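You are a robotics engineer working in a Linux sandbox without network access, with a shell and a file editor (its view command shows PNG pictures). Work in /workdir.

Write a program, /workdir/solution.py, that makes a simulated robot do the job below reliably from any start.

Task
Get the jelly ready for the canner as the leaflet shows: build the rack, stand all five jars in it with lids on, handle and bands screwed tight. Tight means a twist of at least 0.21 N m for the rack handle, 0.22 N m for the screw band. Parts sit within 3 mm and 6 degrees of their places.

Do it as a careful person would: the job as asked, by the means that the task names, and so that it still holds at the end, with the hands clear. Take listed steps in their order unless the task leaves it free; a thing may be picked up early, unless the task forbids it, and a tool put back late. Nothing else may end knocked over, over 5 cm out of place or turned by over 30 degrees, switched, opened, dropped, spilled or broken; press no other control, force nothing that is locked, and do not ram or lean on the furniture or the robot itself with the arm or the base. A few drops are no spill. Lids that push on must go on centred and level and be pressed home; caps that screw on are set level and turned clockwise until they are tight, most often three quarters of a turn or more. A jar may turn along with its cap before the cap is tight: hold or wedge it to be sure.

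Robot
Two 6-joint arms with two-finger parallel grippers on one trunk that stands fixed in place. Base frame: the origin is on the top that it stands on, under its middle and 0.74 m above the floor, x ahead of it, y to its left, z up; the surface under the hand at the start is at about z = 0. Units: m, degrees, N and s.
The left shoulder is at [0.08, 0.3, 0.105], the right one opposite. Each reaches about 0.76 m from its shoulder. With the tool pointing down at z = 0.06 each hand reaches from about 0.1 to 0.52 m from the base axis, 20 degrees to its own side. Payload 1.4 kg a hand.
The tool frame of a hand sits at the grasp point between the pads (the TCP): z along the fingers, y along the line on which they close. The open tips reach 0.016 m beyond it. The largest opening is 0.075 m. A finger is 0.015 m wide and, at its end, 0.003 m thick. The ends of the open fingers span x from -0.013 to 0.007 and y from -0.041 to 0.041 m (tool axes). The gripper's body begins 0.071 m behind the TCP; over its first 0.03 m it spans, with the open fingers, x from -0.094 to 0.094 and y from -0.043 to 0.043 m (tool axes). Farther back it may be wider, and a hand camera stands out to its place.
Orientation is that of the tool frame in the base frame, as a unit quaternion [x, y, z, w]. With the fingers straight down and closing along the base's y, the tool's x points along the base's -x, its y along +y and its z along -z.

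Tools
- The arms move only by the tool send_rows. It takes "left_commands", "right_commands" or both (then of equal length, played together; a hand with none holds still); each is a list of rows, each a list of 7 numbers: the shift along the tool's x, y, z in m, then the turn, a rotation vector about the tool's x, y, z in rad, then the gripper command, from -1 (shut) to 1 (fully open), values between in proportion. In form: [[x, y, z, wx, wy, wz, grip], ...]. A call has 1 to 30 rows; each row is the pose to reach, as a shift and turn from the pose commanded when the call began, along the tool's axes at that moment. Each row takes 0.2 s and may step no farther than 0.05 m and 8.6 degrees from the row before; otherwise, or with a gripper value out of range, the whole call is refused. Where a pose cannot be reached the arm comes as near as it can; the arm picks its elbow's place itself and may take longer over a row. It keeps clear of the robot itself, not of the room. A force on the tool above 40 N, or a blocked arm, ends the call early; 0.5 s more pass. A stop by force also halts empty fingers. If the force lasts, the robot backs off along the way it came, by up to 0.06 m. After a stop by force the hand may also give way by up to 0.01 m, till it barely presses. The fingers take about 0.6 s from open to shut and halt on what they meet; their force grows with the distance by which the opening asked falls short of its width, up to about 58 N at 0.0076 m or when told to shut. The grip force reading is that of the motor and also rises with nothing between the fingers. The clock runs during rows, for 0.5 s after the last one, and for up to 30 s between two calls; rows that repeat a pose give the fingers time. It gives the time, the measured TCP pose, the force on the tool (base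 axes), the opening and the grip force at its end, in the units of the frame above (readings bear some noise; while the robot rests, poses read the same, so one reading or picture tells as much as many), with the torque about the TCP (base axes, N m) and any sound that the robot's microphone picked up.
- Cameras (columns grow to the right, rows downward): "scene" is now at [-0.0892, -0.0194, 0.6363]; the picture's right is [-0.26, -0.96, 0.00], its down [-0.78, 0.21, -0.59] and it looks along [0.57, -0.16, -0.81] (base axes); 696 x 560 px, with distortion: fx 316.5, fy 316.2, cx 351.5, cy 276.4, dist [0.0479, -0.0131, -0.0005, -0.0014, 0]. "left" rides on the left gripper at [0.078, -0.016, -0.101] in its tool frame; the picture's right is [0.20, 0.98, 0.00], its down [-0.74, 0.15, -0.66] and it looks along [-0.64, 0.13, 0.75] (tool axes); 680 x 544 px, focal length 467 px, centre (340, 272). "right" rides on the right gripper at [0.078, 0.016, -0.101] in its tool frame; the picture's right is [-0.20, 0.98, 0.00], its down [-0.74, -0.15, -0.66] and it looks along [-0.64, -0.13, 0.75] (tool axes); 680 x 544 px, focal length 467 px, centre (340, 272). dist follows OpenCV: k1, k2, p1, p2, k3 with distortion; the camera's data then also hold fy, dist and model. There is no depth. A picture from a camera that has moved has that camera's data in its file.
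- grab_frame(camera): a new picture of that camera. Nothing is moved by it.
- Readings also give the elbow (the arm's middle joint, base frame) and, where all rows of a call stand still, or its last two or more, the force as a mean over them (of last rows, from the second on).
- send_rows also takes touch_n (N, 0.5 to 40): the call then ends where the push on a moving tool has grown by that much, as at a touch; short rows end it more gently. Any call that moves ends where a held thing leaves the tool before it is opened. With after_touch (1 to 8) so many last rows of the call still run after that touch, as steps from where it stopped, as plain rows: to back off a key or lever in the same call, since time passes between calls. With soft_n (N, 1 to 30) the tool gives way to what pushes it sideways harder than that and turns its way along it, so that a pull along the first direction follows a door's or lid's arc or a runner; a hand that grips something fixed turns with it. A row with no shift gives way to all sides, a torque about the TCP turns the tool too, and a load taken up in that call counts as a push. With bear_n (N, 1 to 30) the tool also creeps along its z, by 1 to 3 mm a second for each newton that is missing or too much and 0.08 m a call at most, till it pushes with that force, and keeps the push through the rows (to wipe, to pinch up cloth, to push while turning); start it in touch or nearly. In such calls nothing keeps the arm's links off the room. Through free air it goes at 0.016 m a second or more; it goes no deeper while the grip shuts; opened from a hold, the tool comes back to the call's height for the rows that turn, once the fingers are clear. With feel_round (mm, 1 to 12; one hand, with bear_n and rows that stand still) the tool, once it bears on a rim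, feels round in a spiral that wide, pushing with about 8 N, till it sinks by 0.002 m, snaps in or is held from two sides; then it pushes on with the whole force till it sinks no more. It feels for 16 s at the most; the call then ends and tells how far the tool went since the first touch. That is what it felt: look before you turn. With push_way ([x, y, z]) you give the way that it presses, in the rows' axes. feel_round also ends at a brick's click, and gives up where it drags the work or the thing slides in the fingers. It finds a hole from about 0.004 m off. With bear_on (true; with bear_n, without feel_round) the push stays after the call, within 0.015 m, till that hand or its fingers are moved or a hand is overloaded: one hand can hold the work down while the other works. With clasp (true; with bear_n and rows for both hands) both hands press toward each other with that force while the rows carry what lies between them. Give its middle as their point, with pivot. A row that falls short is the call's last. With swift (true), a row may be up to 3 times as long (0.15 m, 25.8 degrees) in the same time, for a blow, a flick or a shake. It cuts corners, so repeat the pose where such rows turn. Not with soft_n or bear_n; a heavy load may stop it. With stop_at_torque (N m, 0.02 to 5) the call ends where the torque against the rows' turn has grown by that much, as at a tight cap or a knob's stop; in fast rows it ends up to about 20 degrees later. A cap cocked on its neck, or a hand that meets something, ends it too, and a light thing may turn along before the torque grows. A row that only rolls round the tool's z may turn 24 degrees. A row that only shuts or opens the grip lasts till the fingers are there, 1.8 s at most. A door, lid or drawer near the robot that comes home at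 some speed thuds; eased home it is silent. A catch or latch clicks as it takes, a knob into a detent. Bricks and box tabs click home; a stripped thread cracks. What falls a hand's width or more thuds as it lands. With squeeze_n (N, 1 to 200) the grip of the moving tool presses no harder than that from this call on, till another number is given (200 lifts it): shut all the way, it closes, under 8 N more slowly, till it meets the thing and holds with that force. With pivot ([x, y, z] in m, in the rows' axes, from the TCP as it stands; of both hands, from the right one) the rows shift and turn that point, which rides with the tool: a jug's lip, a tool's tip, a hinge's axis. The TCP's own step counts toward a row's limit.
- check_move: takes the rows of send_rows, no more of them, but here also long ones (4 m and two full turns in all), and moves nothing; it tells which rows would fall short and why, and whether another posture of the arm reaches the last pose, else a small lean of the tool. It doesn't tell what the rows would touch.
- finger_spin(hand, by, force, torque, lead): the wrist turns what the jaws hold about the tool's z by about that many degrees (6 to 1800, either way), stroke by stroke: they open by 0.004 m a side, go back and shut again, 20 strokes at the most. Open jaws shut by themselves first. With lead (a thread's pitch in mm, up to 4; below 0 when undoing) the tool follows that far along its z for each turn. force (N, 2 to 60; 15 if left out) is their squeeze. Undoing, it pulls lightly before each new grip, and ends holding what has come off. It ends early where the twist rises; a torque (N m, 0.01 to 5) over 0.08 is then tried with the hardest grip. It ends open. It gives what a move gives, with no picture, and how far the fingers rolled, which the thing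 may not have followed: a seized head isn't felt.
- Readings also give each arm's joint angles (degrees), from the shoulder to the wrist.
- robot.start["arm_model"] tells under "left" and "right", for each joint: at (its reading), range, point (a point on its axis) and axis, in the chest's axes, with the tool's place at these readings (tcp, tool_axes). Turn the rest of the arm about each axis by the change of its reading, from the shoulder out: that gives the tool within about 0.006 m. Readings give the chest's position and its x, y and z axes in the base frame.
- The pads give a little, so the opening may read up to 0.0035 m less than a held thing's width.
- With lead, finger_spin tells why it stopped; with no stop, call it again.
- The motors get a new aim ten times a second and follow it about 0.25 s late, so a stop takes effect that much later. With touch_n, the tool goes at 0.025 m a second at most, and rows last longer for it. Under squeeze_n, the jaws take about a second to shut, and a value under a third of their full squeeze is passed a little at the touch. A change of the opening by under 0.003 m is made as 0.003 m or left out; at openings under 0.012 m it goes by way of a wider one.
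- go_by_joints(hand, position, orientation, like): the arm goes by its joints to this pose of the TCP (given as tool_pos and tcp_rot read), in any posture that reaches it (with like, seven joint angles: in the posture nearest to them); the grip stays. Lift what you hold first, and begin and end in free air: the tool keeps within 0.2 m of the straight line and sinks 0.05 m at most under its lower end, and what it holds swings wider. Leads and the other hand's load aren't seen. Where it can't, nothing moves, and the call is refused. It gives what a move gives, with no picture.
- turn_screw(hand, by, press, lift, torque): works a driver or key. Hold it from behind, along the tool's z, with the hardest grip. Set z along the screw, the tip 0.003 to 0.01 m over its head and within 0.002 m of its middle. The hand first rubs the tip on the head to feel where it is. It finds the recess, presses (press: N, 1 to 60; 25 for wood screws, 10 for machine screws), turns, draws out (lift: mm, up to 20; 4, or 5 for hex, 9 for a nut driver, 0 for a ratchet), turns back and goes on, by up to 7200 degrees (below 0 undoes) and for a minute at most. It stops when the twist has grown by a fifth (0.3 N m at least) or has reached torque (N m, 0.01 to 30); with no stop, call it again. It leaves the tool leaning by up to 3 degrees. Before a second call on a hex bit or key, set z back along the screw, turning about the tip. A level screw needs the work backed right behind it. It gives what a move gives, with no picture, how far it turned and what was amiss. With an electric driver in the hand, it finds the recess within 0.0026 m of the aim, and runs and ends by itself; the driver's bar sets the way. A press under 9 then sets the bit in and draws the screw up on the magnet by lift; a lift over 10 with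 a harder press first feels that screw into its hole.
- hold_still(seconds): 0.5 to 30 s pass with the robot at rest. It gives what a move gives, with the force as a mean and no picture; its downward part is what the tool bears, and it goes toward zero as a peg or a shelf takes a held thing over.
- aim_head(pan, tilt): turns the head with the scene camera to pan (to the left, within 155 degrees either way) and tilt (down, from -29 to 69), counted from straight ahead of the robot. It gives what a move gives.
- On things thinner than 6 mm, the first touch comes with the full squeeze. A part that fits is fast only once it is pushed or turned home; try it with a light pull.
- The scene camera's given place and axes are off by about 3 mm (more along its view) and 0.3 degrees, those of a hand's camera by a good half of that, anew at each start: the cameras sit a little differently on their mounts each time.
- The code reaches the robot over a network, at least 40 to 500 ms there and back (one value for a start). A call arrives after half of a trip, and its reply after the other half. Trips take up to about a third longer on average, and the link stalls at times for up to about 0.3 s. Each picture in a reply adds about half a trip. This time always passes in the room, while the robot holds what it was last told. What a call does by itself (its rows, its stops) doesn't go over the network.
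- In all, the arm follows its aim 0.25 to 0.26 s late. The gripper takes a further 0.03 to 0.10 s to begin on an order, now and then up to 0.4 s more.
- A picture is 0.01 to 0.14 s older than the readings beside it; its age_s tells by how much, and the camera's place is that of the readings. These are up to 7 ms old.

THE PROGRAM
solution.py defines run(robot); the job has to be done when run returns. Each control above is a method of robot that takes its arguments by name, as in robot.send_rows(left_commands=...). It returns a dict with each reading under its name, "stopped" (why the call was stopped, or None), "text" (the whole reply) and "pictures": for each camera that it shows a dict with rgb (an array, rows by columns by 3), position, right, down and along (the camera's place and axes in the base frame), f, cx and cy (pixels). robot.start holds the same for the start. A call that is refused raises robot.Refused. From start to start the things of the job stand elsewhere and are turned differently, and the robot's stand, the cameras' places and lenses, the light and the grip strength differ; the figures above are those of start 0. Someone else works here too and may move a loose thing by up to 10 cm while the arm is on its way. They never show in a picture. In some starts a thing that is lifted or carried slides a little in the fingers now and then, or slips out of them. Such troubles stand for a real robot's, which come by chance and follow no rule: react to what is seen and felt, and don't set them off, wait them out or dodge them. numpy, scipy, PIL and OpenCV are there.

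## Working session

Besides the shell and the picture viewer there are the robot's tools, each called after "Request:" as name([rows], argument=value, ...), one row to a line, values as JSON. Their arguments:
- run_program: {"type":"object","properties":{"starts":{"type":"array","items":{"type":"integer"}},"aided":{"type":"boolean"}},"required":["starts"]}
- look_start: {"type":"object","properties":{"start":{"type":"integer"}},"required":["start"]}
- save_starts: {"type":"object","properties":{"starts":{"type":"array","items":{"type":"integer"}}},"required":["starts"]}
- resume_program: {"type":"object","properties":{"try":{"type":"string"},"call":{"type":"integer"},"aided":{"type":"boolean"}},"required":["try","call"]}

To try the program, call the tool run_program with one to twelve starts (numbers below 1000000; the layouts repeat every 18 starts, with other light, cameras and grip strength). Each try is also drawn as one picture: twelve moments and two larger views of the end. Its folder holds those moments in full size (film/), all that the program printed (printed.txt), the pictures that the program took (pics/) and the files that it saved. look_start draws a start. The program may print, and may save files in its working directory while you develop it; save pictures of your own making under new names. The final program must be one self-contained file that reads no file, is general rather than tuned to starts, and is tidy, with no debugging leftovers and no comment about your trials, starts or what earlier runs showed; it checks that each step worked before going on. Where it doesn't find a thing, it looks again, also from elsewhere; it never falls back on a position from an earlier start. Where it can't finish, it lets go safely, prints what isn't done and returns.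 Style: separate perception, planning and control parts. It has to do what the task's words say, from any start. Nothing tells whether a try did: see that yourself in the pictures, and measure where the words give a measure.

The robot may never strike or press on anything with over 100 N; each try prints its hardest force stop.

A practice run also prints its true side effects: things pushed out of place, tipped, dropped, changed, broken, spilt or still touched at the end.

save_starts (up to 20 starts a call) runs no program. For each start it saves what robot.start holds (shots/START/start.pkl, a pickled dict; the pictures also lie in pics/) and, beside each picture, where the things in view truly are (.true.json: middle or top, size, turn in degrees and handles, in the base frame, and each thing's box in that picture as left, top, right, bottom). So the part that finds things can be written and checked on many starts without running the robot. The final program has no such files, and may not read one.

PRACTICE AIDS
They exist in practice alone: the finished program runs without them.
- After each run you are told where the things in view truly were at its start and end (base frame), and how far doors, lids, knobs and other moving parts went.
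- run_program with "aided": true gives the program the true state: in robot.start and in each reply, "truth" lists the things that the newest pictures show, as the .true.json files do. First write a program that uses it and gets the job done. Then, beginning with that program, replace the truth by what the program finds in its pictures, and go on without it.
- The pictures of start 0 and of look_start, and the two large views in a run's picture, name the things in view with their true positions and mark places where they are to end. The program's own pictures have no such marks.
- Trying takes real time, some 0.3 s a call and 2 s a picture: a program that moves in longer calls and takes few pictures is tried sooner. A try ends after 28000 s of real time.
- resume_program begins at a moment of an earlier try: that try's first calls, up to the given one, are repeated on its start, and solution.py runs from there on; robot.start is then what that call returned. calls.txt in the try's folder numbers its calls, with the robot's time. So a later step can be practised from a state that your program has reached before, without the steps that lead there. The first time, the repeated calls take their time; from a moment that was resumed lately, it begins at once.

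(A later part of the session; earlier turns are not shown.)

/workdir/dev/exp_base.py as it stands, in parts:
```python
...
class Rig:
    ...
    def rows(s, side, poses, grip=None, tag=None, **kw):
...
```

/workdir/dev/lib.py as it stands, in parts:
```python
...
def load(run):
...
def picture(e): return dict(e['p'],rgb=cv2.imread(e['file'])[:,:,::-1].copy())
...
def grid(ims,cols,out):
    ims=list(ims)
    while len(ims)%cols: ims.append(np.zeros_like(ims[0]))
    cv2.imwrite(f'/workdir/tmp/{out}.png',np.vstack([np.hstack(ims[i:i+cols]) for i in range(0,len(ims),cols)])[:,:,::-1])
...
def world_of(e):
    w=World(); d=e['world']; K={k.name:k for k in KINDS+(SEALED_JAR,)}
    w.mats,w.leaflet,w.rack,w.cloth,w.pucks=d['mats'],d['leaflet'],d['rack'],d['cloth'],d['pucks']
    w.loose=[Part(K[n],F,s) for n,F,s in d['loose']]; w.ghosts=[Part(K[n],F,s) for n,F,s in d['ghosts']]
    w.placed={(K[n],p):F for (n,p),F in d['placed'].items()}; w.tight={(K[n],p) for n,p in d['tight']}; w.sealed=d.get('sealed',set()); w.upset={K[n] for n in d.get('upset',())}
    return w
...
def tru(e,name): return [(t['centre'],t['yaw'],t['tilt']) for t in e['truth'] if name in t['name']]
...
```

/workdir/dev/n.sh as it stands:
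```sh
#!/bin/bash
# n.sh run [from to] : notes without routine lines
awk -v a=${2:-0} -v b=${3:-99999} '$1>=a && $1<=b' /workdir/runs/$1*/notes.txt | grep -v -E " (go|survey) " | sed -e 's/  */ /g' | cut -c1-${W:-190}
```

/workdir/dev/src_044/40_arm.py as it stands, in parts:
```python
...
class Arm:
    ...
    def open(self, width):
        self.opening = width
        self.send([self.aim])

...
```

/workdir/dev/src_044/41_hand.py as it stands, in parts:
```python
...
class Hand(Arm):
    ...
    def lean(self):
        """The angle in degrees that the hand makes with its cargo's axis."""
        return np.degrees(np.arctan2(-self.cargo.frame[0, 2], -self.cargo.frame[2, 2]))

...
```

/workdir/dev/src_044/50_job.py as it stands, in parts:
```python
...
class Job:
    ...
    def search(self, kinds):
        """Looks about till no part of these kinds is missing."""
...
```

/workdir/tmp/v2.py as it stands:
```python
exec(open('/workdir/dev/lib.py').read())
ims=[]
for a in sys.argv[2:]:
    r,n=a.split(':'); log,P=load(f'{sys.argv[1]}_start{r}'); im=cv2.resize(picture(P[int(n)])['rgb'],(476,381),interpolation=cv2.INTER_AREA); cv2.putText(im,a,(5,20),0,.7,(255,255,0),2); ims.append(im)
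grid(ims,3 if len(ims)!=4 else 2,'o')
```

```bash
cd /workdir; cat dev/src/21_fit.py | sed -n 1,214p
```

```text
# ---------------------------------------------------------------------------
# Perception: fitting a part's outline to a picture
# ---------------------------------------------------------------------------

EDGE_LEVEL = 0.12    # change of tone over two pixels that counts as half an edge


def ring(count):
    """Outward directions and tangents round a level circle."""
    angles = (np.arange(count) + 0.5) * 2 * np.pi / count
    out = np.c_[np.cos(angles), np.sin(angles), np.zeros(count)]
    return out, np.cross(UP, out)


def along_line(a, b, count):
    a, b = np.asarray(a, float), np.asarray(b, float)
    return a + (np.arange(count)[:, None] + 0.5) / count * (b - a), np.tile(unit(b - a), (count, 1))


class Lines:
    """A shape whose outline is the same straight edges from every side: (from, to, number of points)."""

    middle = np.zeros(3)

    def __init__(self, edges):
        self.traced = tuple(map(np.vstack, zip(*(along_line(*edge) for edge in edges))))

    def outline(self, eye):
        return self.traced


class Turned:
    """A part that is round about its z, with its origin in its foot. Sizes are (radius, height) in mm."""

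    def __init__(self, solid, rims, walls=()):
        self.rims = np.reshape(rims, (-1, 2)) / 1000
        self.walls = np.reshape(walls, (-1, 2, 2)) / 1000
        self.middle = np.mean(solid, 0) * (0, 0.001) @ [[0, 0, 0], UP]
        section = np.zeros((520, 160), np.uint8)
        both_halves = [(20 + 4 * (r if r > 0 else -5), 20 + 4 * z) for r, z in solid]
        cv2.fillPoly(section, [np.round(both_halves).astype(np.int32)], 1)
        self.section = cv2.erode(section, np.ones((3, 3), np.uint8))

    def contains(self, points):
        column = np.minimum(20.5 + 4000 * np.hypot(points[..., 0], points[..., 1]), 159).astype(int)
        return self.section[np.clip(20.5 + 4000 * points[..., 2], 0, 519).astype(int), column]

    def blocks(self, points, eye):
        """Whether the part itself stands between these points and the eye."""
        way = (eye - points) / np.linalg.norm(eye - points, axis=1, keepdims=True)
        return self.contains(points[:, None] + way[:, None] * np.geomspace(0.0008, 0.12, 60)[:, None]).any(1)

    def edges(self, eye):
        pieces = []
        for radius, height in self.rims:
            out, tangent = ring(int(14 + 1500 * radius))
            pieces.append((out * radius + height * UP, tangent))
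        for (r0, z0), (r1, z1) in self.walls:
            cosine = (r0 + (r1 - r0) / (z1 - z0) * (eye[2] - z0)) / max(np.hypot(eye[0], eye[1]), 1e-6)
            for turn in (-1, 1) if abs(cosine) < 1 else ():
                out = heading(bearing(eye) + turn * np.arccos(cosine))
                pieces.append(along_line(out * r0 + z0 * UP, out * r1 + z1 * UP, int(2 + 400 * abs(z1 - z0))))
        return pieces

    def outline(self, eye):
        """Points on the edges that show from the eye, and the edges' directions there."""
        points, tangents = map(np.vstack, zip(*self.edges(eye)))
        shown = ~self.blocks(points, eye)
        return points[shown], tangents[shown]


class Wheel(Turned):
    """A turned part with level rings of round section: wires, or the rounded edges of a knob."""

    def __init__(self, hub, ring_middles, ring_radius, wire_radius):
        super().__init__(*hub)
        self.ring_middles, self.ring_radius, self.wire_radius = ring_middles, ring_radius, wire_radius

    def edges(self, eye):
        pieces = super().edges(eye)
        out, tangent = ring(24)
        for middle in self.ring_middles:
            wire = middle + out * self.ring_radius
            across = np.cross(tangent, eye - wire)
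            across *= self.wire_radius / np.linalg.norm(across, axis=1, keepdims=True)
            pieces += [(wire + across, tangent), (wire - across, tangent)]
        return pieces


class Group:
    """Parts, each a shape and a pose, as one shape. Others may stand in the way without counting to it."""

    middle = np.zeros(3)

    def __init__(self, members, screens=()):
        self.members, self.screens = list(members), list(screens)

    def outline(self, eye):
        pieces = []
        for member in self.members:
            shape, frame = member
            points, tangents = shape.outline(apply(inverse(frame), eye))
            points, tangents = apply(frame, points), tangents @ frame[:3, :3].T
            for other in self.members + self.screens:
                if other is not member and len(points):
                    shown = ~other[0].blocks(apply(inverse(other[1]), points), apply(inverse(other[1]), eye))
                    points, tangents = points[shown], tangents[shown]
            pieces.append((points, tangents))
        return tuple(map(np.vstack, zip(*pieces)))


def trace(view, shape, frame):
    """The outline of a shape where the picture shows it: base-frame points, pixels and pixel normals."""
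    points, tangents = shape.outline(apply(inverse(frame), view.eye))
    points, tangents = apply(frame, points), tangents @ frame[:3, :3].T
    pixels = view.project(points)
    way = view.project(points + 1e-4 * tangents) - pixels
    normals = way[:, ::-1] * (1, -1) / np.maximum(np.linalg.norm(way, axis=1, keepdims=True), 1e-9)
    shown = view.shows(pixels)
    return points[shown], pixels[shown], normals[shown]


def point_weights(view, points, pixels):
    """Lets outline points count for less where they crowd together, as on a rim that is seen edge on."""
    apart = 0.0014 * view.focal / np.linalg.norm(points.mean(0) - view.eye)
    return 1 / cKDTree(pixels).query_ball_point(pixels, apart, return_length=True)


def edge_strength(view, pixels, normals):
    """How plainly an edge runs through each pixel across its normal, from 0 to 1."""
    xx, xy, yy = np.moveaxis(sample(view.slopes(), pixels), -1, 0)
    across = np.abs(xx * normals[..., 0] ** 2 + 2 * xy * normals[..., 0] * normals[..., 1] + yy * normals[..., 1] ** 2)
    plain = np.maximum(np.sqrt(across) - np.sqrt(np.abs(xx + yy - across)), 0)
    return plain / (plain + EDGE_LEVEL)


def nearest_edges(view, pixels, normals, reach):
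    """For each pixel, the distance along its normal to the likeliest edge, and that edge's strength."""
    steps = np.arange(-np.ceil(2 * reach) - 1, np.ceil(2 * reach) + 2) / 2
    line = pixels[:, None] + normals[:, None] * steps[:, None]
    sideways = normals[:, None, ::-1] * (1.3, -1.3)
    strength = sum(edge_strength(view, line + k * sideways, normals[:, None]) for k in (-1, 0, 1)) / 3
    before, peak, after = strength[:, :-2], strength[:, 1:-1], strength[:, 2:]
    merit = np.where((peak > before) & (peak >= after), peak, 0) * np.exp(-(steps[1:-1] / reach) ** 2)
    best = np.arange(len(pixels)), merit.argmax(1)
    bend = np.minimum(before[best] - 2 * peak[best] + after[best], -1e-6)
    distance = steps[1:-1][best[1]] + np.clip(0.25 * (before[best] - after[best]) / bend, -0.25, 0.25)
    return distance, np.where(merit[best] > 0, peak[best], 0)


def best_shifts(view, pixels, normals, weights, reach, count):
    """The shifts of an outline in the picture, within reach, that lay it on most edges."""
    steps = np.arange(-reach, reach + 1, 1.5)
    shifts = np.stack(np.meshgrid(steps, steps), -1).reshape(-1, 2)
    thin = slice(None, None, len(pixels) // 120 + 1)
    score = (edge_strength(view, shifts[:, None] + pixels[thin], normals[thin]) @ weights[thin]).reshape(len(steps), -1)
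    score = cv2.GaussianBlur(score.astype(np.float32), (0, 0), 0.8)
    peaks = np.flatnonzero(score == cv2.dilate(score, np.ones((5, 5), np.uint8)))
    return shifts[peaks[np.argsort(-score.ravel()[peaks])[:count]]]


def settle_outline(view, shape, frame, guess, spread, axes, reaches):
    """Draws the outline onto the nearest edges, held near the guess by the spread of each motion."""
    to_base = np.kron(np.eye(2), axes)
    for reach in reaches:
        points, pixels, normals = trace(view, shape, frame)
        if len(points) < 12:
            break
        distance, strength = nearest_edges(view, pixels, normals, reach)
        strength *= point_weights(view, points, pixels)
        pivot, held = apply(frame, shape.middle), apply(guess, shape.middle)
        slope = np.stack([np.sum((view.project(points + 1e-5 * a) - pixels) * normals, 1) for a in np.eye(3)], 1) * 1e5
        rates = np.c_[slope, np.cross(points - pivot, slope)] @ to_base * spread
        strayed = np.r_[pivot - held, gap(guess, frame)[3:]] @ to_base / spread
        step = np.zeros(6)
        for _ in range(5):
            weight = 0.4 * strength / (1 + ((distance - rates @ step) / (0.3 * reach)) ** 2) ** 2
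            step = np.linalg.solve((rates.T * weight) @ rates + np.eye(6), (rates.T * weight) @ distance - strayed)
        step = to_base @ (step * spread)
        frame = pose(rot(step[3:]), pivot + step[:3]) @ shifted(frame, -pivot)
    return frame


def support(view, shape, frame):
    """How well the picture bears out this pose, from 0 to 1."""
    points, pixels, normals = trace(view, shape, frame)
    if len(pixels) < 12:
        return 0.0
    distance, strength = nearest_edges(view, pixels, normals, 2)
    return float(np.average(np.minimum(strength / 0.4, 1) * np.exp(-(distance / 1.2) ** 2),
                            weights=point_weights(view, points, pixels)))


def fit_outline(view, shape, guesses, spread, search, axes=np.eye(3)):
    """The pose, within `search` m of one of the guesses, that fits the picture best, and its support.

    The first guess is the likeliest one, and wins where another is barely better."""
    best = 0.0, guesses[0], 0.0
    for guess in guesses:
        points, pixels, normals = trace(view, shape, guess)
        if len(points) < 12:
            continue
        middle = apply(guess, shape.middle)
        scale = view.focal / ((middle - view.eye) @ view.frame[:3, 2])
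        wide = axes * np.asarray(spread[:3]) ** 2 @ axes.T
        rates = np.stack([view.project(middle + 1e-4 * a) - view.project(middle) for a in np.eye(3)], 1) * 1e4
        for shift in best_shifts(view, pixels, normals, point_weights(view, points, pixels), min(search * scale, 70), 3):
            start = shifted(guess, wide @ rates.T @ np.linalg.solve(rates @ wide @ rates.T, shift))
            frame = settle_outline(view, shape, start, guess, np.asarray(spread), axes, (5, 4, 3, 2.5, 2, 2))
            fit = support(view, shape, frame)
            best = max(best, (fit + 0.02 * (guess is guesses[0]), frame, fit), key=first)
    return best[1:]
```

```bash
cd /workdir; W=170 dev/n.sh 044_start113 2070 2260 | head -30; echo; W=170 dev/n.sh 044_start115 2080 2250 | head -24; echo; W=170 dev/n.sh 044_start116 2235 2500 | head -20
```

```text
 2074 #1322 p272 locate sealed jar fit=0.79 (314,221,8.0 t0) moved=(0.0 -0.8 2.0|0.2 0.1 -0.0) T[jel +0,+0 z6 y-98 t0]
 2078 #1324 p272 shut width=48.90 miss=(-1.0 -0.1 -0.6|-0.0 -0.2 -0.2) moved=(-0.3 -1.0 -1.6|-0.1 0.5 -0.0)
 2082 #1326 p272 stopped stopped in row 7 (left hand): the held thing left the tool; the commanded pose is now the measured one force=[-0.70 0.20 -1.70] torque=[-0.01 0.0
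 2084 #1328 p272 SETBACK the left arm was stopped: stopped in row 7 (left hand): the held thing left the tool; the commanded pose is now the measured one send:1952 < foll
 2091 #1331 p273 HOP sealed jar left grip0 lean30 from (315,227,6.0 t0) to 3 (315,227,6.0 t0) cost 3.6 q[ -9 -16 42 -50 18 35]
 2099 #1333 p274 locate sealed jar fit=0.37 (303,209,25.6 t89) moved=(-12.2 -17.8 19.6|-0.7 89.5 0.8) T[jel -16,+18 z10 y-112 t57]
 2099 #1333 p274 SETBACK the sealed jar is not where it was take:2184 < install:2567 < attempt:2739
 2183 #1372 p291 HOP sealed jar left grip0 lean75 from (338,285,22.8 t88) to None (355,-34,8.0 t0) cost 7.1 q[ 17 28 5 -22 9 -41]
 2200 #1376 p292 locate sealed jar fit=0.22 (353,297,-0.2 t0) moved=(15.1 12.8 -22.9|75.4 -46.3 -0.1) T[jel -34,-69 z10 y-112 t57]
 2200 #1376 p292 SETBACK the sealed jar is not where it was take:2184 < install:2567 < attempt:2739
 2217 #1382 p294 rack fit=0.55 moved=(1.5 -2.0 0.2|-0.4 -0.1 0.5)

 2085 #1093 p234 locate sealed jar fit=0.84 (295,-248,9.4 t1) moved=(0.1 -0.9 3.4|-0.6 0.4 0.0) T[jel +4,+1 z6 y-173 t0]
 2089 #1095 p234 shut width=48.80 miss=(0.3 -0.8 -0.5|0.1 -0.1 -0.0) moved=(0.1 0.7 0.2|0.1 0.1 -0.2)
 2094 #1097 p234 stopped stopped in row 6 (right hand): the held thing left the tool; the commanded pose is now the measured one force=[0.60 -0.90 -0.30] torque=[-0.11 0.
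 2096 #1099 p234 SETBACK the right arm was stopped: stopped in row 6 (right hand): the held thing left the tool; the commanded pose is now the measured one send:1952 < fo
 2103 #1102 p235 HOP sealed jar right grip0 lean-0 from (292,-248,6.0 t0) to 1 (292,-248,6.0 t0) cost 3.5 q[ 5 0 26 -26 0 44]
 2110 #1104 p236 locate sealed jar fit=0.42 (279,-237,27.8 t90) moved=(-13.7 10.9 21.8|57.1 69.5 0.9) T[jel +2,+6 z7 y-142 t43]
 2110 #1104 p236 SETBACK the sealed jar lies otherwise than it seemed to take:2187 < install:2567 < attempt:2739
 2121 #1107 p237 HOP sealed jar right grip0 lean75 from (279,-237,27.8 t90) to None (250,10,8.0 t0) cost 16.2 q[-14 15 26 -35 -26 21]
 2129 #1109 p238 locate sealed jar fit=0.37 (289,-222,26.3 t91) moved=(10.6 14.2 -1.5|0.9 0.5 -43.2) T[jel +12,+4 z7 y-142 t43]
 2129 #1109 p238 SETBACK the sealed jar lies otherwise than it seemed to take:2187 < install:2567 < attempt:2739
 2148 #1115 p240 rack fit=0.56 moved=(1.6 1.5 0.4|-0.4 0.1 0.4)
 2148 #1116 p241 HOP sealed jar right grip0 lean60 from (289,-222,26.3 t91) to None (325,-440,8.0 t0) cost 14.5 q[-29 4 46 -47 -37 46]
 2176 #1120 p242 locate sealed jar fit=0.44 (287,-272,25.7 t90) moved=(-1.9 -49.6 -0.6|8.1 -1.4 163.8) T[jel +14,-11 z7 y-142 t43]
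 2176 #1120 p242 SETBACK the sealed jar lies otherwise than it seemed to take:2187 < install:2567 < attempt:2739
 2184 #1123 p243 SETBACK no sealed jar is within reach install:2563 < attempt:2739
 2195 #1127 p245 rack fit=0.57 moved=(-0.6 -0.3 -0.1|-0.4 0.3 0.0)
 2239 #1139 p250 HOP sealed jar right grip0 lean-60 from (350,-304,26.1 t90) to None (295,-380,8.0 t0) cost 10.1 q[-27 -14 55 -59 -38 -13]
 2248 #1141 p251 locate sealed jar fit=0.31 (299,-344,23.3 t90) moved=(-50.2 -39.9 -2.8|-0.2 -0.3 -97.0) T[jel +3,+60 z7 y-142 t43]
 2248 #1141 p251 SETBACK the sealed jar is not where it was take:2184 < install:2567 < attempt:2739

 2251 #1279 p275 stopped stopped in row 5 (left hand): the held thing left the tool; the commanded pose is now the measured one force=[0.50 -1.10 -0.30] torque=[-0.01 -0.
 2253 #1281 p275 SETBACK the left arm was stopped: stopped in row 5 (left hand): the held thing left the tool; the commanded pose is now the measured one send:1952 < foll
 2261 #1284 p276 SETBACK no sealed jar is within reach install:2563 < attempt:2739
 2261 #1285 p277 SETBACK no sealed jar is within reach install:2563 < attempt:2739
 2272 #1289 p279 plate n=23 moved=(16.8 -7.7 0.7|-0.2 -0.1 0.4)
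 2272 #1290 p280 SETBACK no sealed jar is within reach install:2563 < attempt:2739
 2284 #1294 p281 SETBACK no sealed jar is within reach install:2563 < attempt:2739
```

```bash
cd /workdir; cat dev/src/20_view.py | sed -n 1,75p; cat dev/watch.py; cat dev/build.sh
```

```text
# ---------------------------------------------------------------------------
# Perception: pictures and the rack plate
# ---------------------------------------------------------------------------

PLATE_RADIUS, PLATE_TOP = 0.104, 0.006
PLATE_HOLES = np.array([radius * heading(2 * np.pi * k / count)
                        for radius, count in ((0.028, 10), (0.048, 15), (0.068, 20), (0.088, 25))
                        for k in range(count)])


class View:
    """An undistorted picture with its camera's pose and the part of it that the robot hides."""

    def __init__(self, picture, frame=None):
        self.rgb = np.ascontiguousarray(picture['rgb'])
        self.focal = picture['f']
        self.centre = np.array([picture['cx'], picture['cy']]) - 0.5
        self.matrix = np.array([[self.focal, 0, self.centre[0]], [0, self.focal, self.centre[1]], [0, 0, 1]])
        self.hidden = np.zeros(self.rgb.shape[:2], np.uint8)
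        if 'dist' in picture:
            lens = self.matrix.copy()
            lens[1, 1] = picture['fy']
            self.rgb, shown = (cv2.undistort(image, lens, np.array(picture['dist'], float), None, self.matrix)
                               for image in (self.rgb, 255 - self.hidden))
            self.hidden = cv2.dilate((shown < 255).view(np.uint8), np.ones((5, 5)))
        self.told = pose(nearest_rotation([picture[k] for k in ('right', 'down', 'along')]), picture['position'])
        self.frame = self.told if frame is None else frame
        self.tensor = None

    @property
    def eye(self):
        return self.frame[:3, 3]

    def slopes(self):
        """The colour structure tensor (xx, xy, yy) of the picture's log tones."""
        if self.tensor is None:
            tone = np.log(cv2.GaussianBlur(self.rgb.astype(np.float32), (0, 0), 0.7) + 30)
            du, dv = (cv2.Sobel(tone, cv2.CV_32F, *order) / 4 for order in ((1, 0), (0, 1)))
            self.tensor = np.dstack([(du * du).sum(2), (du * dv).sum(2), (dv * dv).sum(2)])
        return self.tensor

    def project(self, points):
        local = (np.asarray(points, float) - self.eye) @ self.frame[:3, :3]
        return local[..., :2] / np.maximum(local[..., 2:], 1e-3) * self.focal + self.centre

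    def rays(self, pixels):
        flat = (np.asarray(pixels, float) - self.centre) / self.focal
        return np.concatenate([flat, np.ones(flat.shape[:-1] + (1,))], -1) @ self.frame[:3, :3].T

    def on_level(self, pixels, height):
        rays = self.rays(pixels)
        return self.eye + rays * (height - self.eye[2]) / np.minimum(rays[..., 2:], -1e-3)

    def shows(self, pixels, border=3):
        rows, columns = self.hidden.shape
        u, v = pixels[..., 0], pixels[..., 1]
        inside = (u > border) & (v > border) & (u < columns - 1 - border) & (v < rows - 1 - border)
        return inside & (self.hidden[np.where(inside, v, 0).astype(int), np.where(inside, u, 0).astype(int)] == 0)

    def hide(self, corners, spare=3):
        """Masks the outline of a convex body."""
        ahead = corners[(corners - self.eye) @ self.frame[:3, 2] > 0.004]
        if len(ahead) > 2:
            hull = cv2.convexHull(np.clip(self.project(ahead), -9000, 9000).round().astype(np.int32))
            cv2.fillConvexPoly(self.hidden, hull, 1)
            cv2.polylines(self.hidden, [hull], True, 1, 2 * spare + 1)


def sample(image, pixels):
    grid = np.asarray(pixels, np.float32).reshape(-1, pixels.shape[-2], 2)
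    values = cv2.remap(image, grid, None, cv2.INTER_LINEAR, borderMode=cv2.BORDER_REPLICATE)
    return values.reshape(pixels.shape[:-1] + image.shape[2:])


def dark_spots(view):

# ---- development only ----
import pickle, time, traceback
np.set_printoptions(precision=2, suppress=True, linewidth=220)
TRUE_NAMES = {'jar': 'jelly', 'sealed jar': 'jelly'}
class Watch:
    log = []; truth = []; t = 0; ncall = 0; npic = 0; job = None; lines = []; t0 = time.time(); marks = []
def _fmt(k, v):
    if k in ('truth', 'truth2'):
        kind, F = v; name = kind if isinstance(kind, str) else TRUE_NAMES.get(kind.name, kind.name)
        c = F[:3, 3] if isinstance(kind, str) else Part(kind, F).middle
        ts = sorted([t for t in Watch.truth if name in t['name']], key=lambda t: distance(t['centre'], c))[:1]
        return ''.join('T[%s %+.0f,%+.0f z%.0f y%d t%d]' % (name[:3], *((np.array(t['centre']) - c)[:2] * 1e3), 1e3 * t['foot_top_z'][0], t['yaw'], t['tilt']) for t in ts)
    if k == 'hop':
        held = inverse(v.tool) @ v.frame
        return '%s grip%d lean%.0f from %s to %s %s cost %.1f q%s' % (v.side, v.part.kind.grips.index(v.grip), np.degrees(np.arctan2(-held[0, 2], -held[2, 2])), _fmt('', v.frame), v.spot.place, _fmt('', v.spot.frame), v.cost, np.degrees(solve_joints(v.side, v.tool)).round().astype(int))
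    if k == 'world':
        return ' '.join('%s%s(%.0f,%.0f)' % (p.kind.name[0], '' if p.upright else '_', *p.middle[:2] * 1e3) for p in v.loose)
    if k == 'trace': return ' < '.join('%s:%d' % (f.name, f.lineno) for f in traceback.extract_tb(__import__('sys').exc_info()[2])[::-1])
    if isinstance(v, np.ndarray) and v.shape == (4, 4): return '(%.0f,%.0f,%.1f t%.0f)' % (*v[:3, 3] * 1e3, np.degrees(np.arccos(np.clip(v[2, 2], -1, 1))))
    if isinstance(v, np.ndarray) and v.shape == (6,) and k in ('moved', 'miss', 'off'): return '%s=(%.1f %.1f %.1f|%.1f %.1f %.1f)' % (k, *v[:3] * 1e3, *np.degrees(v[3:]))
    if isinstance(v, np.ndarray): return '%s=[%s]' % (k, ' '.join(('%.1f' if np.abs(v).max() > 2 else '%.2f') % x for x in v.ravel()))
    return '%s=%.2f' % (k, v) if isinstance(v, float) else '%s=%s' % (k, v)
def note(*words, **kw):
    line = '%5.0f #%d p%d ' % (Watch.t, Watch.ncall, Watch.npic) + ' '.join(words) + ' ' + ' '.join(_fmt(k, v) for k, v in kw.items())
    Watch.lines.append(line)
    if Watch.job:
        with open('notes.txt', 'a') as f: f.write(line + '\n')
def dump_world(w):
    P = lambda p: (p.kind.name, p.frame.copy(), p.sure)
    return dict(mats=w.mats, leaflet=w.leaflet, rack=w.rack, cloth=w.cloth, pucks=list(w.pucks), loose=[P(p) for p in w.loose], ghosts=[P(p) for p in w.ghosts],
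                placed={(k.name, p): f for (k, p), f in w.placed.items()}, tight={(k.name, p) for k, p in w.tight}, sealed=set(w.sealed), upset={k.name for k in w.upset})
class Cap(Exception): pass
class Spy:
    def __init__(s, robot): s._r = robot; s.start = robot.start; s.Refused = robot.Refused
    def __getattr__(s, name):
        f = getattr(s._r, name)
        def g(**kw):
            if Watch.t > 3800 or Watch.job.setbacks > 9: raise Cap()
            r = f(**kw); Watch.ncall += 1; Watch.t = r.get('t', Watch.t)
            if r.get('truth') is not None: Watch.truth = r['truth']
            if r.get('sound'): note('SOUND', str(r['sound']))
            if r.get('pictures'):
                Watch.npic += 1; job = Watch.job
                Watch.log.append(dict(npic=Watch.npic, ncall=Watch.ncall, t=Watch.t, truth=r.get('truth'), pic={c: {k: v for k, v in p.items() if k != 'rgb'} for c, p in r['pictures'].items()}, world=dump_world(job.world),
                    state={side: dict(tool=h.tool, q=h.q, cam=h.tool @ h.model.mount, width=h.width, values=h.model.values, cargo=h.cargo and (h.cargo.kind.name, h.cargo.frame.copy(), h.cargo.kind is SEALED_JAR)) for side, h in job.hands.items()}))
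                if Watch.npic % 20 == 0: pickle.dump(Watch.log, open('log.pkl', 'wb'))
            return r
        return g
def watch(job):
    Watch.job = job; job.link.robot = Spy(job.link.robot)
_run = run
def run(robot):
    try: _run(robot)
    except Cap: print('CAP', Watch.job.world.undone())
    finally:
        pickle.dump(Watch.log, open('log.pkl', 'wb')); print('t=%.0f calls=%d pics=%d real=%.0f cpu=%.0f' % (Watch.t, Watch.ncall, Watch.npic, time.time() - Watch.t0, time.process_time()))
#!/bin/bash
# build.sh [final | extra.py]
cd /workdir/dev
if [ "$1" = final ]; then cat src/*.py | grep -v '#dev$' > ../solution.py; else cat src/*.py watch.py $1 > ../solution.py; fi
python3 -m py_compile ../solution.py && python3 -m pyflakes ../solution.py 2>/dev/null | head -20
```

```bash
cd /workdir; cat > tmp/a.py <<'EOF'
exec(open('/workdir/dev/lib.py').read())
log,P=load('044_start116')
for n in range(275,len(P)):
    e=P[n]; w=world_of(e)
    print(n,e['cam'],[(p.kind.name,(p.middle*1e3).round(),p.frame[:3,2].round(2)) for p in w.loose],[(p.kind.name,(p.middle*1e3).round()) for p in w.ghosts], (w.rack[:3,3]*1e3).round())
print([(np.round(c,3),y,t) for c,y,t in tru(P[277],'jelly')])
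ims=[cv2.resize(picture(P[n])['rgb'],(680,544)) for n in (276,279)]
grid(ims,2,'o')
EOF
python3 tmp/a.py
```

```text
275 left [('band', array([127., 478.,   7.]), array([0., 0., 1.]))] [('band', array([413., 254.,  69.]))] [349. 266.   0.]
276 scene [('band', array([127., 478.,   7.]), array([0., 0., 1.]))] [('band', array([413., 254.,  69.]))] [349. 266.   0.]
277 scene [('band', array([127., 478.,   7.]), array([0., 0., 1.]))] [('band', array([413., 254.,  69.])), ('sealed jar', array([307., 152.,  28.]))] [349. 266.   0.]
278 scene [('band', array([127., 478.,   7.]), array([0., 0., 1.]))] [('band', array([413., 254.,  69.])), ('sealed jar', array([307., 152.,  28.])), ('sealed jar', array([307., 152.,  28.]))] [349. 266.   0.]
279 left [('band', array([127., 478.,   7.]), array([0., 0., 1.]))] [('band', array([413., 254.,  69.])), ('sealed jar', array([307., 152.,  28.])), ('sealed jar', array([307., 152.,  28.]))] [332. 275.  -0.]
280 scene [('band', array([127., 478.,   7.]), array([0., 0., 1.]))] [('band', array([413., 254.,  69.])), ('sealed jar', array([307., 152.,  28.])), ('sealed jar', array([307., 152.,  28.]))] [348. 267.   0.]
281 scene [('band', array([127., 478.,   7.]), array([0., 0., 1.]))] [('band', array([413., 254.,  69.])), ('sealed jar', array([307., 152.,  28.])), ('sealed jar', array([307., 152.,  28.])), ('sealed jar', array([307., 152.,  28.]))] [348. 267.   0.]
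[(array([0.284, 0.24 , 0.037]), -118.0, 0), (array([0.31 , 0.151, 0.028]), -56.0, 85), (array([0.411, 0.254, 0.037]), -134.0, 0), (array([0.352, 0.2  , 0.037]), -135.0, 0), (array([0.378, 0.325, 0.037]), -129.0, 0)]
```

View /workdir/tmp/o.png

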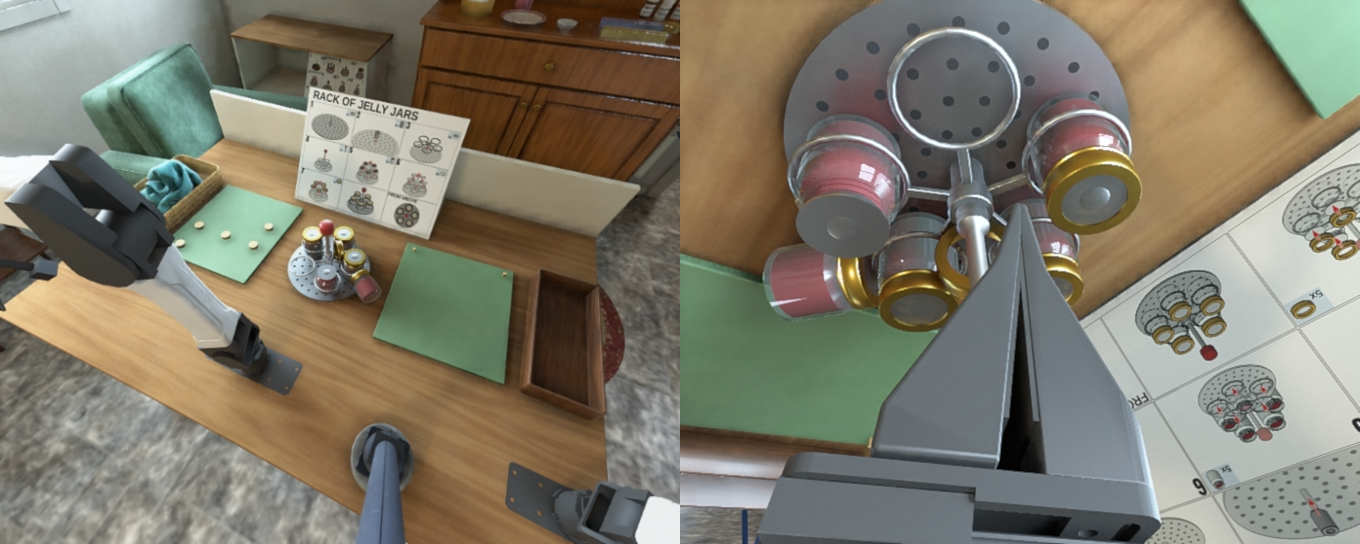

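```bash
cd /workdir; grep -n "SETBACK\|HOP band\|SEATED band" runs/044_start116/notes.txt | cut -c1-200
```

```text
341:  796 #471 p108 HOP band left grip0 lean-0 from (233,442,8.0 t0) to 4 (412,254,62.0 t0) cost 0.0 q[ 39   4  34 -38   0  -1]
371:  850 #504 p119 SEATED band place=4 off=None T[ban -47,-8 z26 y-34 t122] T[jel -3,-2 z6 y-91 t0]
372:  850 #504 p119 SETBACK the band doesn't sit well check_seat:2595 < install:2573 < attempt:2739
374:  857 #507 p120 HOP band left grip0 lean10 from (413,254,62.0 t0) to 3 (356,201,62.0 t0) cost 2.7 q[ -7  19   2 -30  -3 -17]
377:  864 #509 p121 SETBACK the band is not where it was take:2184 < install:2567 < attempt:2739
393: 1043 #528 p130 HOP band left grip0 lean-0 from (128,54,0.0 t0) to 4 (413,254,62.0 t0) cost 1.2 q[-74  11  28 -39   0  -4]
488: 1200 #632 p155 SEATED band place=4 off=(-0.2 2.0 1.4|0.0 -0.0 0.0) T[ban -47,-7 z26 y-34 t121] T[jel -4,-1 z6 y-91 t0]
549: 1358 #735 p171 HOP band left grip0 lean-10 from (227,89,8.0 t0) to 0 (380,325,62.0 t0) cost 1.5 q[-56  22  14 -26  -2  14]
583: 1403 #760 p179 SETBACK the band has swivelled in the fingers put_in:2373 < install:2572 < attempt:2739
588: 1432 #774 p181 HOP band left grip0 lean-0 from (241,16,8.0 t0) to 0 (382,323,62.0 t0) cost 1.6 q[-58  27   4 -31   0   2]
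606: 1475 #796 p186 SEATED band place=0 off=(-1.4 1.1 1.9|0.1 -0.2 0.0) T[ban -14,-79 z25 y-30 t114] T[jel -3,-1 z6 y-109 t0]
633: 1546 #842 p194 SETBACK the left arm was stopped: stopped in row 6 (left hand): the held thing left the tool; the commanded pose is now the measured one send:1952 < follow:1976 < pass_through:1993
687: 1686 #928 p208 HOP band left grip0 lean-0 from (190,184,0.0 t0) to 2 (286,240,62.0 t0) cost 2.0 q[-51  -9  48 -39   0  39]
782: 1818 #1015 p232 SETBACK the place for the band is out of reach over:2230 < aim_at:2272 < offer:2347 < put_in:2369 < install:2572 < attempt:2739
787: 1845 #1028 p234 HOP band left grip0 lean0 from (340,64,8.0 t0) to 3 (356,201,62.0 t0) cost 3.1 q[-40  33  -6 -28   0   0]
805: 1880 #1048 p239 SEATED band place=3 off=(0.0 1.9 1.0|-0.1 -0.0 0.0) T[ban -4,-2 z62 y-110 t0] T[jel -4,-2 z6 y-112 t0]
872: 2054 #1161 p256 HOP band left grip0 lean-10 from (133,477,0.0 t0) to 1 (302,314,62.0 t0) cost 5.8 q[ 74   7  35 -33   3 -16]
890: 2096 #1184 p261 SEATED band place=1 off=(-1.6 1.3 2.4|0.1 -0.1 -0.0) T[ban -4,+0 z62 y-85 t0] T[jel -4,+0 z6 y-150 t0]
942: 2253 #1281 p275 SETBACK the left arm was stopped: stopped in row 5 (left hand): the held thing left the tool; the commanded pose is now the measured one send:1952 < follow:1976 < drive:2004 < go:
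944: 2261 #1284 p276 SETBACK no sealed jar is within reach install:2563 < attempt:2739
945: 2261 #1285 p277 SETBACK no sealed jar is within reach install:2563 < attempt:2739
948: 2272 #1290 p280 SETBACK no sealed jar is within reach install:2563 < attempt:2739
950: 2284 #1294 p281 SETBACK no sealed jar is within reach install:2563 < attempt:2739
```

```bash
cd /workdir; W=190 dev/n.sh 044_start116 796 870; W=190 dev/n.sh 044_start116 1043 1200 | cut -c1-170 | grep -v "in hand\|racked\|trim" | head -70; python3 tmp/v2.py 044 116:115 116:116 116:117 116:118 116:119 116:121
```

```text
 796 #470 p107 racked fit=0.78 moved=(-1.6 1.3 -1.6|0.2 0.2 -0.0)
 796 #470 p107 SEATED lid place=2 off=(0.4 2.0 -1.6|0.3 -0.1 -0.0) T[lid -3,-1 z66 y-139 t0] T[jel -3,-2 z6 y-119 t0]
 796 #471 p108 HOP band left grip0 lean-0 from (233,442,8.0 t0) to 4 (412,254,62.0 t0) cost 0.0 q[ 39 4 34 -38 0 -1]
 807 #474 p109 locate band fit=0.75 (239,441,9.7 t1) moved=(6.5 -0.6 1.7|0.4 -0.8 0.0) T[ban -3,+0 z8 y-131 t0]
 808 #476 p110 locate band fit=0.77 (239,441,10.1 t1) moved=(-0.3 0.1 0.4|0.1 -0.8 0.0) T[ban -3,-0 z8 y-131 t0]
 812 #478 p110 shut width=48.70 miss=(-0.9 0.4 -0.2|-0.1 0.4 0.1) moved=(-1.2 -0.2 -1.9|0.0 0.0 0.1)
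 819 #482 p111 in hand band fit=0.68 moved=(-0.1 0.3 -0.0|0.3 -1.4 0.0)
 819 #482 p111 racked fit=0.64 moved=(0.7 -0.1 -0.0|-0.1 -0.3 -0.0)
 819 #482 p111 lid fit=0.79 moved=(-0.1 -0.0 0.1|0.1 0.0 0.0) T[lid -4,-2 z66 y-110 t0] T[jel -4,-2 z6 y-92 t0]
 819 #482 p111 aim miss=(-0.2 0.3 0.0|0.0 1.5 -0.2)
 819 #482 p111 racked fit=0.79 moved=(1.6 -1.0 0.8|0.3 -0.2 -0.0)
 819 #482 p111 beneath off=(-0.3 0.5 0.2|0.0 -0.2 0.0)
 821 #483 p111 trim n=1 miss=[-0.19 0.22]
 825 #484 p111 lowered sunk=-1.37 off=[1.98 0.40] T[ban -1,-1 z69 y-159 t1]
 828 #487 p112 in hand band fit=0.70 moved=(0.7 -0.1 0.1|0.2 6.8 -0.0)
 828 #487 p112 tilted on foot=[1.0 0.6 -3.2] T[ban -0,-0 z61 y-158 t7]
 831 #491 p113 racked fit=0.25 moved=(-5.8 0.5 -1.5|0.0 0.1 -0.0)
 837 #494 p114 racked fit=0.18 moved=(-0.4 1.2 -0.4|0.0 -0.0 -0.0)
 840 #496 p115 racked fit=0.29 moved=(3.2 -4.0 2.9|-0.0 -0.0 0.0)
 842 #498 p116 racked fit=0.33 moved=(-2.4 -1.4 -1.3|-0.0 0.0 0.0)
 845 #500 p117 racked fit=0.30 moved=(4.2 3.2 3.0|-0.1 -0.1 0.0)
 847 #502 p118 racked fit=0.27 moved=(5.5 1.6 2.7|0.0 0.0 0.0)
 850 #504 p119 racked fit=0.20 moved=(-1.7 0.6 -1.0|0.0 -0.0 0.0)
 850 #504 p119 SEATED band place=4 off=None T[ban -47,-8 z26 y-34 t122] T[jel -3,-2 z6 y-91 t0]
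 850 #504 p119 SETBACK the band doesn't sit well check_seat:2595 < install:2573 < attempt:2739
 857 #507 p120 HOP band left grip0 lean10 from (413,254,62.0 t0) to 3 (356,201,62.0 t0) cost 2.7 q[ -7 19 2 -30 -3 -17]
 864 #509 p121 locate band fit=0.30 (395,248,60.8 t0) moved=(-18.6 -5.4 -1.2|-0.0 -0.0 -0.0) T[ban -29,-2 z26 y-34 t122]
 864 #509 p121 SETBACK the band is not where it was take:2184 < install:2567 < attempt:2739
 1043 #528 p130 HOP band left grip0 lean-0 from (128,54,0.0 t0) to 4 (413,254,62.0 t0) cost 1.2 q[-74 11 28 -39 0 -4]
 1056 #531 p131 locate band fit=0.76 (135,54,0.6 t0) moved=(6.8 -0.2 0.6|0.0 -0.4 0.0) T[ban +231,+192 z26 y-34 t122]
 1059 #533 p132 locate band fit=0.80 (135,52,1.1 t0) moved=(0.4 -1.1 0.5|-0.1 -0.1 0.0) T[ban +231,+194 z26 y-34 t122]
 1064 #535 p132 shut width=49.20 miss=(-0.6 -0.5 0.5|-0.1 -0.1 -0.0) moved=(-0.5 0.6 -2.2|0.3 0.1 -0.0)
 1071 #539 p133 lid fit=0.75 moved=(0.0 0.1 -0.1|0.1 -0.1 0.0) T[lid -3,-1 z66 y-111 t0] T[jel -3,-2 z6 y-91 t0]
 1071 #539 p133 aim miss=(1.8 0.7 0.0|0.8 1.0 0.2)
 1071 #539 p133 beneath off=(0.3 0.0 0.0|-0.1 -0.2 0.0)
 1088 #548 p133 lowered sunk=0.66 off=[-0.84 0.05] T[ban -46,-8 z26 y-34 t122]
 1090 #551 p134 tilted on foot=[-0.28 -0.21 1.03] T[ban -46,-8 z26 y-34 t122]
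 1092 #553 p135 hangs fits=[0.43 0.31] lid=0.76 T[jel -3,-2 z6 y-91 t0]
 1097 #559 p138 lid fit=0.70 moved=(0.1 -0.1 0.0|-0.0 -0.1 0.0) T[lid -3,-2 z66 y-111 t0] T[jel -3,-1 z6 y-91 t0]
 1097 #559 p138 aim miss=(-0.0 -0.6 0.0|0.3 0.2 0.1)
 1097 #559 p138 beneath off=(0.1 -0.6 0.2|-0.3 0.0 0.0)
 1106 #562 p138 lowered sunk=0.16 off=[-1.07 -0.90] T[ban -47,-7 z26 y-34 t122]
 1107 #564 p139 tilted on foot=[-1.06 -1.10 -0.27] T[ban -47,-7 z26 y-34 t122]
 1109 #566 p140 hangs fits=[0.50 0.36] lid=0.75 T[jel -3,-1 z6 y-91 t0]
 1112 #568 p141 lid fit=0.79 moved=(0.2 -0.3 -0.1|-0.1 -0.1 -0.0) T[lid -4,-2 z66 y-111 t0] T[jel -3,-1 z6 y-91 t0]
 1112 #568 p141 aim miss=(0.2 0.3 0.0|0.4 0.2 0.0)
 1112 #568 p141 beneath off=(-0.3 -0.7 0.0|-0.2 -0.1 0.0)
 1122 #573 p141 lowered sunk=0.83 off=[-0.76 0.29] T[ban -45,-7 z26 y-34 t122]
 1125 #576 p142 tilted on foot=[-0.72 0.26 0.82] T[ban -45,-7 z26 y-34 t122]
 1127 #578 p143 hangs fits=[0.51 0.33] lid=0.86 T[jel -3,-2 z6 y-91 t0]
 1129 #580 p144 lid fit=0.74 moved=(0.1 -0.1 -0.1|-0.1 -0.1 -0.0) T[lid -3,-2 z66 y-111 t0] T[jel -3,-2 z6 y-91 t0]
 1129 #580 p144 aim miss=(0.7 -0.1 0.0|0.5 0.4 -0.0)
 1129 #580 p144 beneath off=(0.2 -0.5 -0.1|-0.2 -0.2 0.0)
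 1138 #585 p144 lowered sunk=0.29 off=[-1.12 0.76] T[ban -46,-7 z26 y-34 t122]
 1141 #588 p145 tilted on foot=[-1.55 -0.23 0.60] T[ban -46,-7 z26 y-34 t122]
 1143 #590 p146 hangs fits=[0.50 0.33] lid=0.82 T[jel -3,-2 z6 y-91 t0]
 1145 #592 p147 lid fit=0.70 moved=(0.0 0.1 -0.1|-0.1 0.1 0.0) T[lid -3,-1 z66 y-111 t0] T[jel -3,-2 z6 y-91 t0]
 1145 #592 p147 aim miss=(0.7 0.4 0.0|0.2 0.4 -0.2)
 1145 #592 p147 beneath off=(0.5 -0.3 -0.6|-0.2 -0.2 0.0)
 1155 #597 p147 lowered sunk=-0.92 off=[-1.00 0.42] T[ban -47,-8 z26 y-33 t122]
 1156 #599 p148 tilted on foot=[-0.95 0.27 0.94] T[ban -47,-8 z26 y-33 t122]
 1158 #601 p149 hangs fits=[0.49 0.29] lid=0.81 T[jel -3,-2 z6 y-91 t0]
 1160 #603 p150 lid fit=0.71 moved=(0.1 0.1 -0.1|0.0 0.0 0.0) T[lid -4,-2 z66 y-111 t0] T[jel -4,-2 z6 y-91 t0]
 1160 #603 p150 aim miss=(0.4 0.3 0.0|0.7 0.8 -0.2)
 1160 #603 p150 beneath off=(0.8 -0.5 -0.1|-0.2 -0.3 0.0)
 1173 #610 p150 lowered sunk=1.39 off=[-0.84 0.61] T[ban -47,-8 z26 y-33 t122]
 1176 #613 p151 tilted on foot=[-1.15 -0.95 0.03] T[ban -47,-8 z26 y-33 t122]
 1178 #615 p152 hangs fits=[0.44 0.29] lid=0.83 T[jel -4,-2 z6 y-91 t0]
 1179 #617 p153 lid fit=0.74 moved=(0.1 -0.2 -0.0|0.0 0.0 -0.0) T[lid -2,-0 z66 y-111 t0] T[jel -3,-0 z6 y-91 t0]
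 1179 #617 p153 aim miss=(-0.2 -1.0 0.0|0.0 0.2 0.1)
 1179 #617 p153 beneath off=(0.0 -0.5 -0.8|-0.0 -0.6 -0.0)
 1194 #625 p153 lowered sunk=4.98 off=[-0.62 0.20] T[ban -48,-6 z26 y-33 t122]
 1196 #628 p154 tilted on foot=[-1.0 1.4 -5.6] T[ban -48,-6 z26 y-34 t121]
 1200 #632 p155 SEATED band place=4 off=(-0.2 2.0 1.4|0.0 -0.0 0.0) T[ban -47,-7 z26 y-34 t121] T[jel -4,-1 z6 y-91 t0]
 1200 #632 p155 TURNING left deg=90.00 q=[-3.6 26.7 -8.0 -18.7 -0.0 -33.9]
```

View /workdir/tmp/o.png

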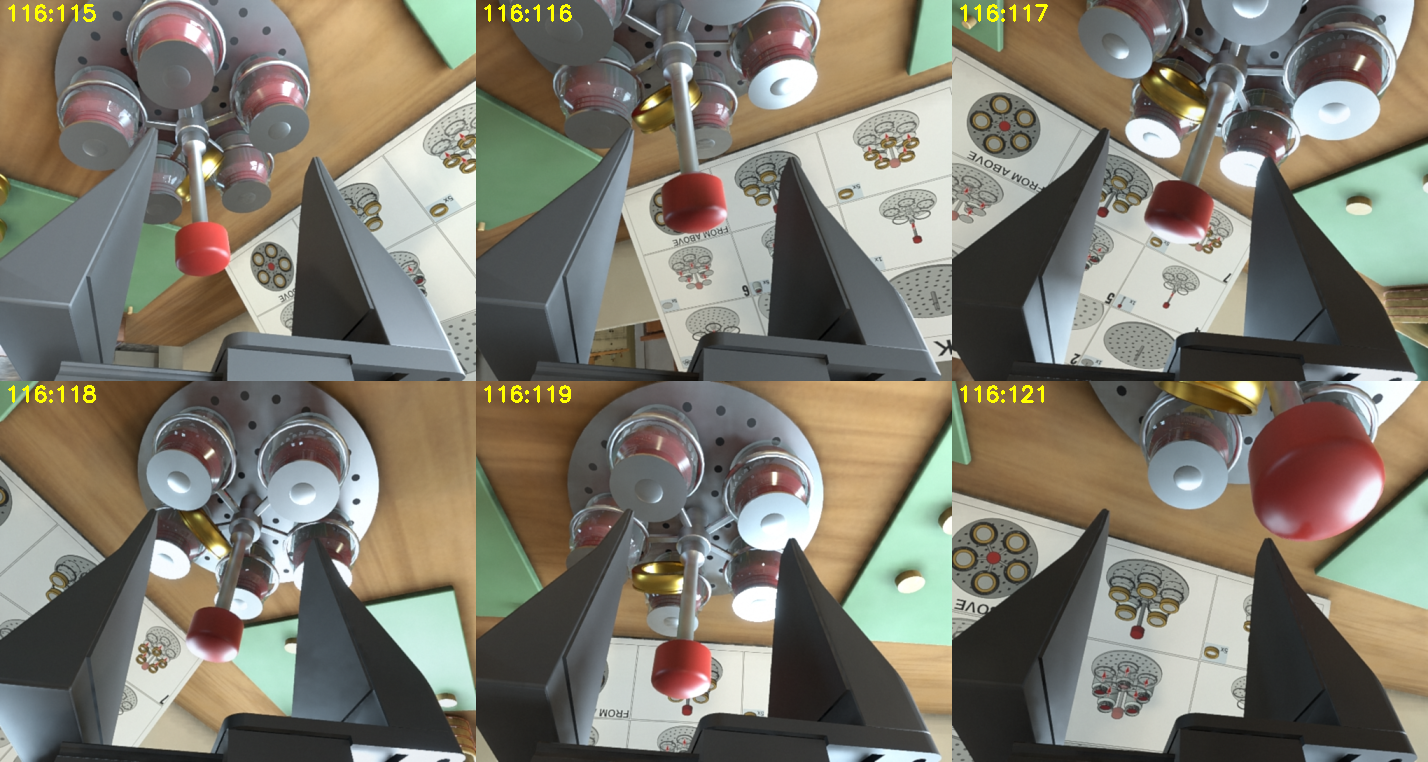

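```bash
cd /workdir; cat > tmp/bs.py <<'EOF'
import re,glob,sys,collections
stat=collections.defaultdict(lambda:[0,0]); rows=[]
for f in sorted(glob.glob('/workdir/runs/04[14]_start*/notes.txt')):
    L=open(f).read().splitlines(); k=0; lean=None; res=[]
    for i,l in enumerate(L):
        if 'HOP band' in l: k=0; lean=re.search(r'lean(-?\d+)',l).group(1); side=l.split()[5]; to=re.search(r'to (\S+)',l).group(1)
        if 'lowered' in l: sunk=float(re.search(r'sunk=(\S+)',l).group(1))
        if 'tilted on' in l:
            foot=list(map(float,re.search(r'foot=\[(.*?)\]',l).group(1).split()))
            m=re.search(r'moved=\((.*?)\|(.*?)\)',L[i-1]); sw=float(m.group(2).split()[1]) if m else 0
            ok=foot[2]<-3
            nxt=next((x for x in L[i+1:i+14] if 'SEATED band' in x or 'aim miss' in x or 'SETBACK' in x),'')
            seated='SEATED' in nxt
            stat[k][0]+=1; stat[k][1]+=seated; k+=1
            if seated: rows.append((foot[2],sw,sunk,k-1,lean,f.split('/')[-2],l.split()[0],re.search(r'off=(None|\(.*?\))',nxt).group(1)))
print(dict(stat))
for r in sorted(rows,reverse=True)[:26]: print(r)
import numpy as np
print(len(rows),np.percentile([r[0] for r in rows],[5,25,50,75,95]))
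EOF
python3 tmp/bs.py
```

```text
{0: [97, 62], 1: [32, 7], 2: [25, 11], 3: [14, 5], 4: [9, 3], 5: [5, 3], 6: [2, 1]}
(-3.3, 6.5, 4.44, 0, '-0', '041_start108', '2725', '(-2.5 0.1 1.2|0.0 -0.1 -0.0)')
(-3.4, 0.2, 0.63, 0, '0', '044_start116', '1876', '(0.0 1.9 1.0|-0.1 -0.0 0.0)')
(-3.7, 5.2, 3.79, 0, '-0', '041_start106', '1190', '(-0.6 1.6 1.3|-0.1 0.1 0.0)')
(-4.0, -1.7, 0.39, 0, '-10', '044_start119', '1980', '(2.0 1.6 1.6|-0.0 0.1 -0.0)')
(-4.1, 5.6, -0.72, 0, '-0', '041_start107', '2011', '(-1.7 2.5 1.9|-0.1 -0.1 0.0)')
(-4.1, 4.9, 2.3, 0, '-0', '044_start112', '1198', '(-3.1 3.2 1.1|-0.1 -0.2 0.0)')
(-4.3, 4.6, 5.28, 3, '-0', '044_start113', '1513', '(2.5 -0.0 0.6|-0.1 0.1 0.0)')
(-4.6, 0.1, 3.43, 4, '-10', '041_start102', '1755', '(-0.9 0.3 1.5|0.1 -0.0 -0.0)')
(-4.7, 1.0, 3.23, 0, '-0', '041_start108', '1882', '(-1.2 1.1 1.1|-0.2 -0.1 -0.0)')
(-4.8, 1.0, 4.58, 0, '-0', '041_start107', '2353', '(-1.2 -0.0 1.3|0.1 0.0 0.0)')
(-4.8, -0.3, 2.9, 2, '0', '044_start113', '1978', '(2.4 -0.6 1.4|-0.1 0.1 -0.0)')
(-4.8, -0.8, 4.02, 0, '-0', '044_start116', '1471', '(-1.4 1.1 1.9|0.1 -0.2 0.0)')
(-5.0, 1.2, 3.87, 0, '-0', '044_start123', '945', '(-0.2 -1.2 1.6|0.1 0.0 -0.0)')
(-5.0, 0.9, -0.3, 3, '-0', '044_start114', '1326', '(-1.0 -2.6 1.0|0.1 -0.0 0.0)')
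(-5.0, 0.4, 3.83, 0, '-10', '044_start121', '3030', '(-0.1 -0.1 1.6|0.1 -0.1 -0.0)')
(-5.1, 3.4, 2.7, 2, '10', '041_start106', '1762', '(-1.1 -0.7 -0.0|-0.1 -0.1 -0.0)')
(-5.2, 1.2, 4.26, 0, '-0', '041_start110', '1036', '(0.1 1.5 1.3|-0.1 0.1 0.0)')
(-5.2, 0.1, 3.38, 3, '-10', '041_start104', '1619', '(-0.0 1.3 1.4|-0.1 0.0 0.0)')
(-5.2, 0.1, 3.34, 0, '-10', '041_start107', '2574', '(-1.0 0.5 2.2|-0.2 -0.1 -0.0)')
(-5.2, -0.5, 3.39, 5, '-0', '044_start113', '1246', '(-1.7 -0.8 1.6|-0.1 -0.1 0.0)')
(-5.3, 1.5, 2.02, 0, '-0', '041_start102', '1354', '(1.0 -1.4 0.9|0.1 0.1 0.0)')
(-5.3, -0.6, 1.69, 0, '-10', '044_start116', '2093', '(-1.6 1.3 2.4|0.1 -0.1 -0.0)')
(-5.4, 2.9, 1.39, 2, '-10', '041_start104', '1297', '(-0.4 0.2 1.0|-0.1 0.0 -0.0)')
(-5.4, 1.0, -0.62, 0, '-0', '044_start119', '1288', '(-1.5 0.2 1.8|0.1 -0.2 0.0)')
(-5.5, 0.5, 4.83, 1, '-10', '041_start110', '2177', '(2.3 0.5 1.9|-0.1 -0.0 0.0)')
(-5.5, 0.3, -1.12, 0, '-0', '041_start102', '1122', '(-0.2 1.7 1.6|-0.2 0.0 -0.0)')
92 [-7.245 -6.3   -5.8   -5.4   -4.1  ]
```

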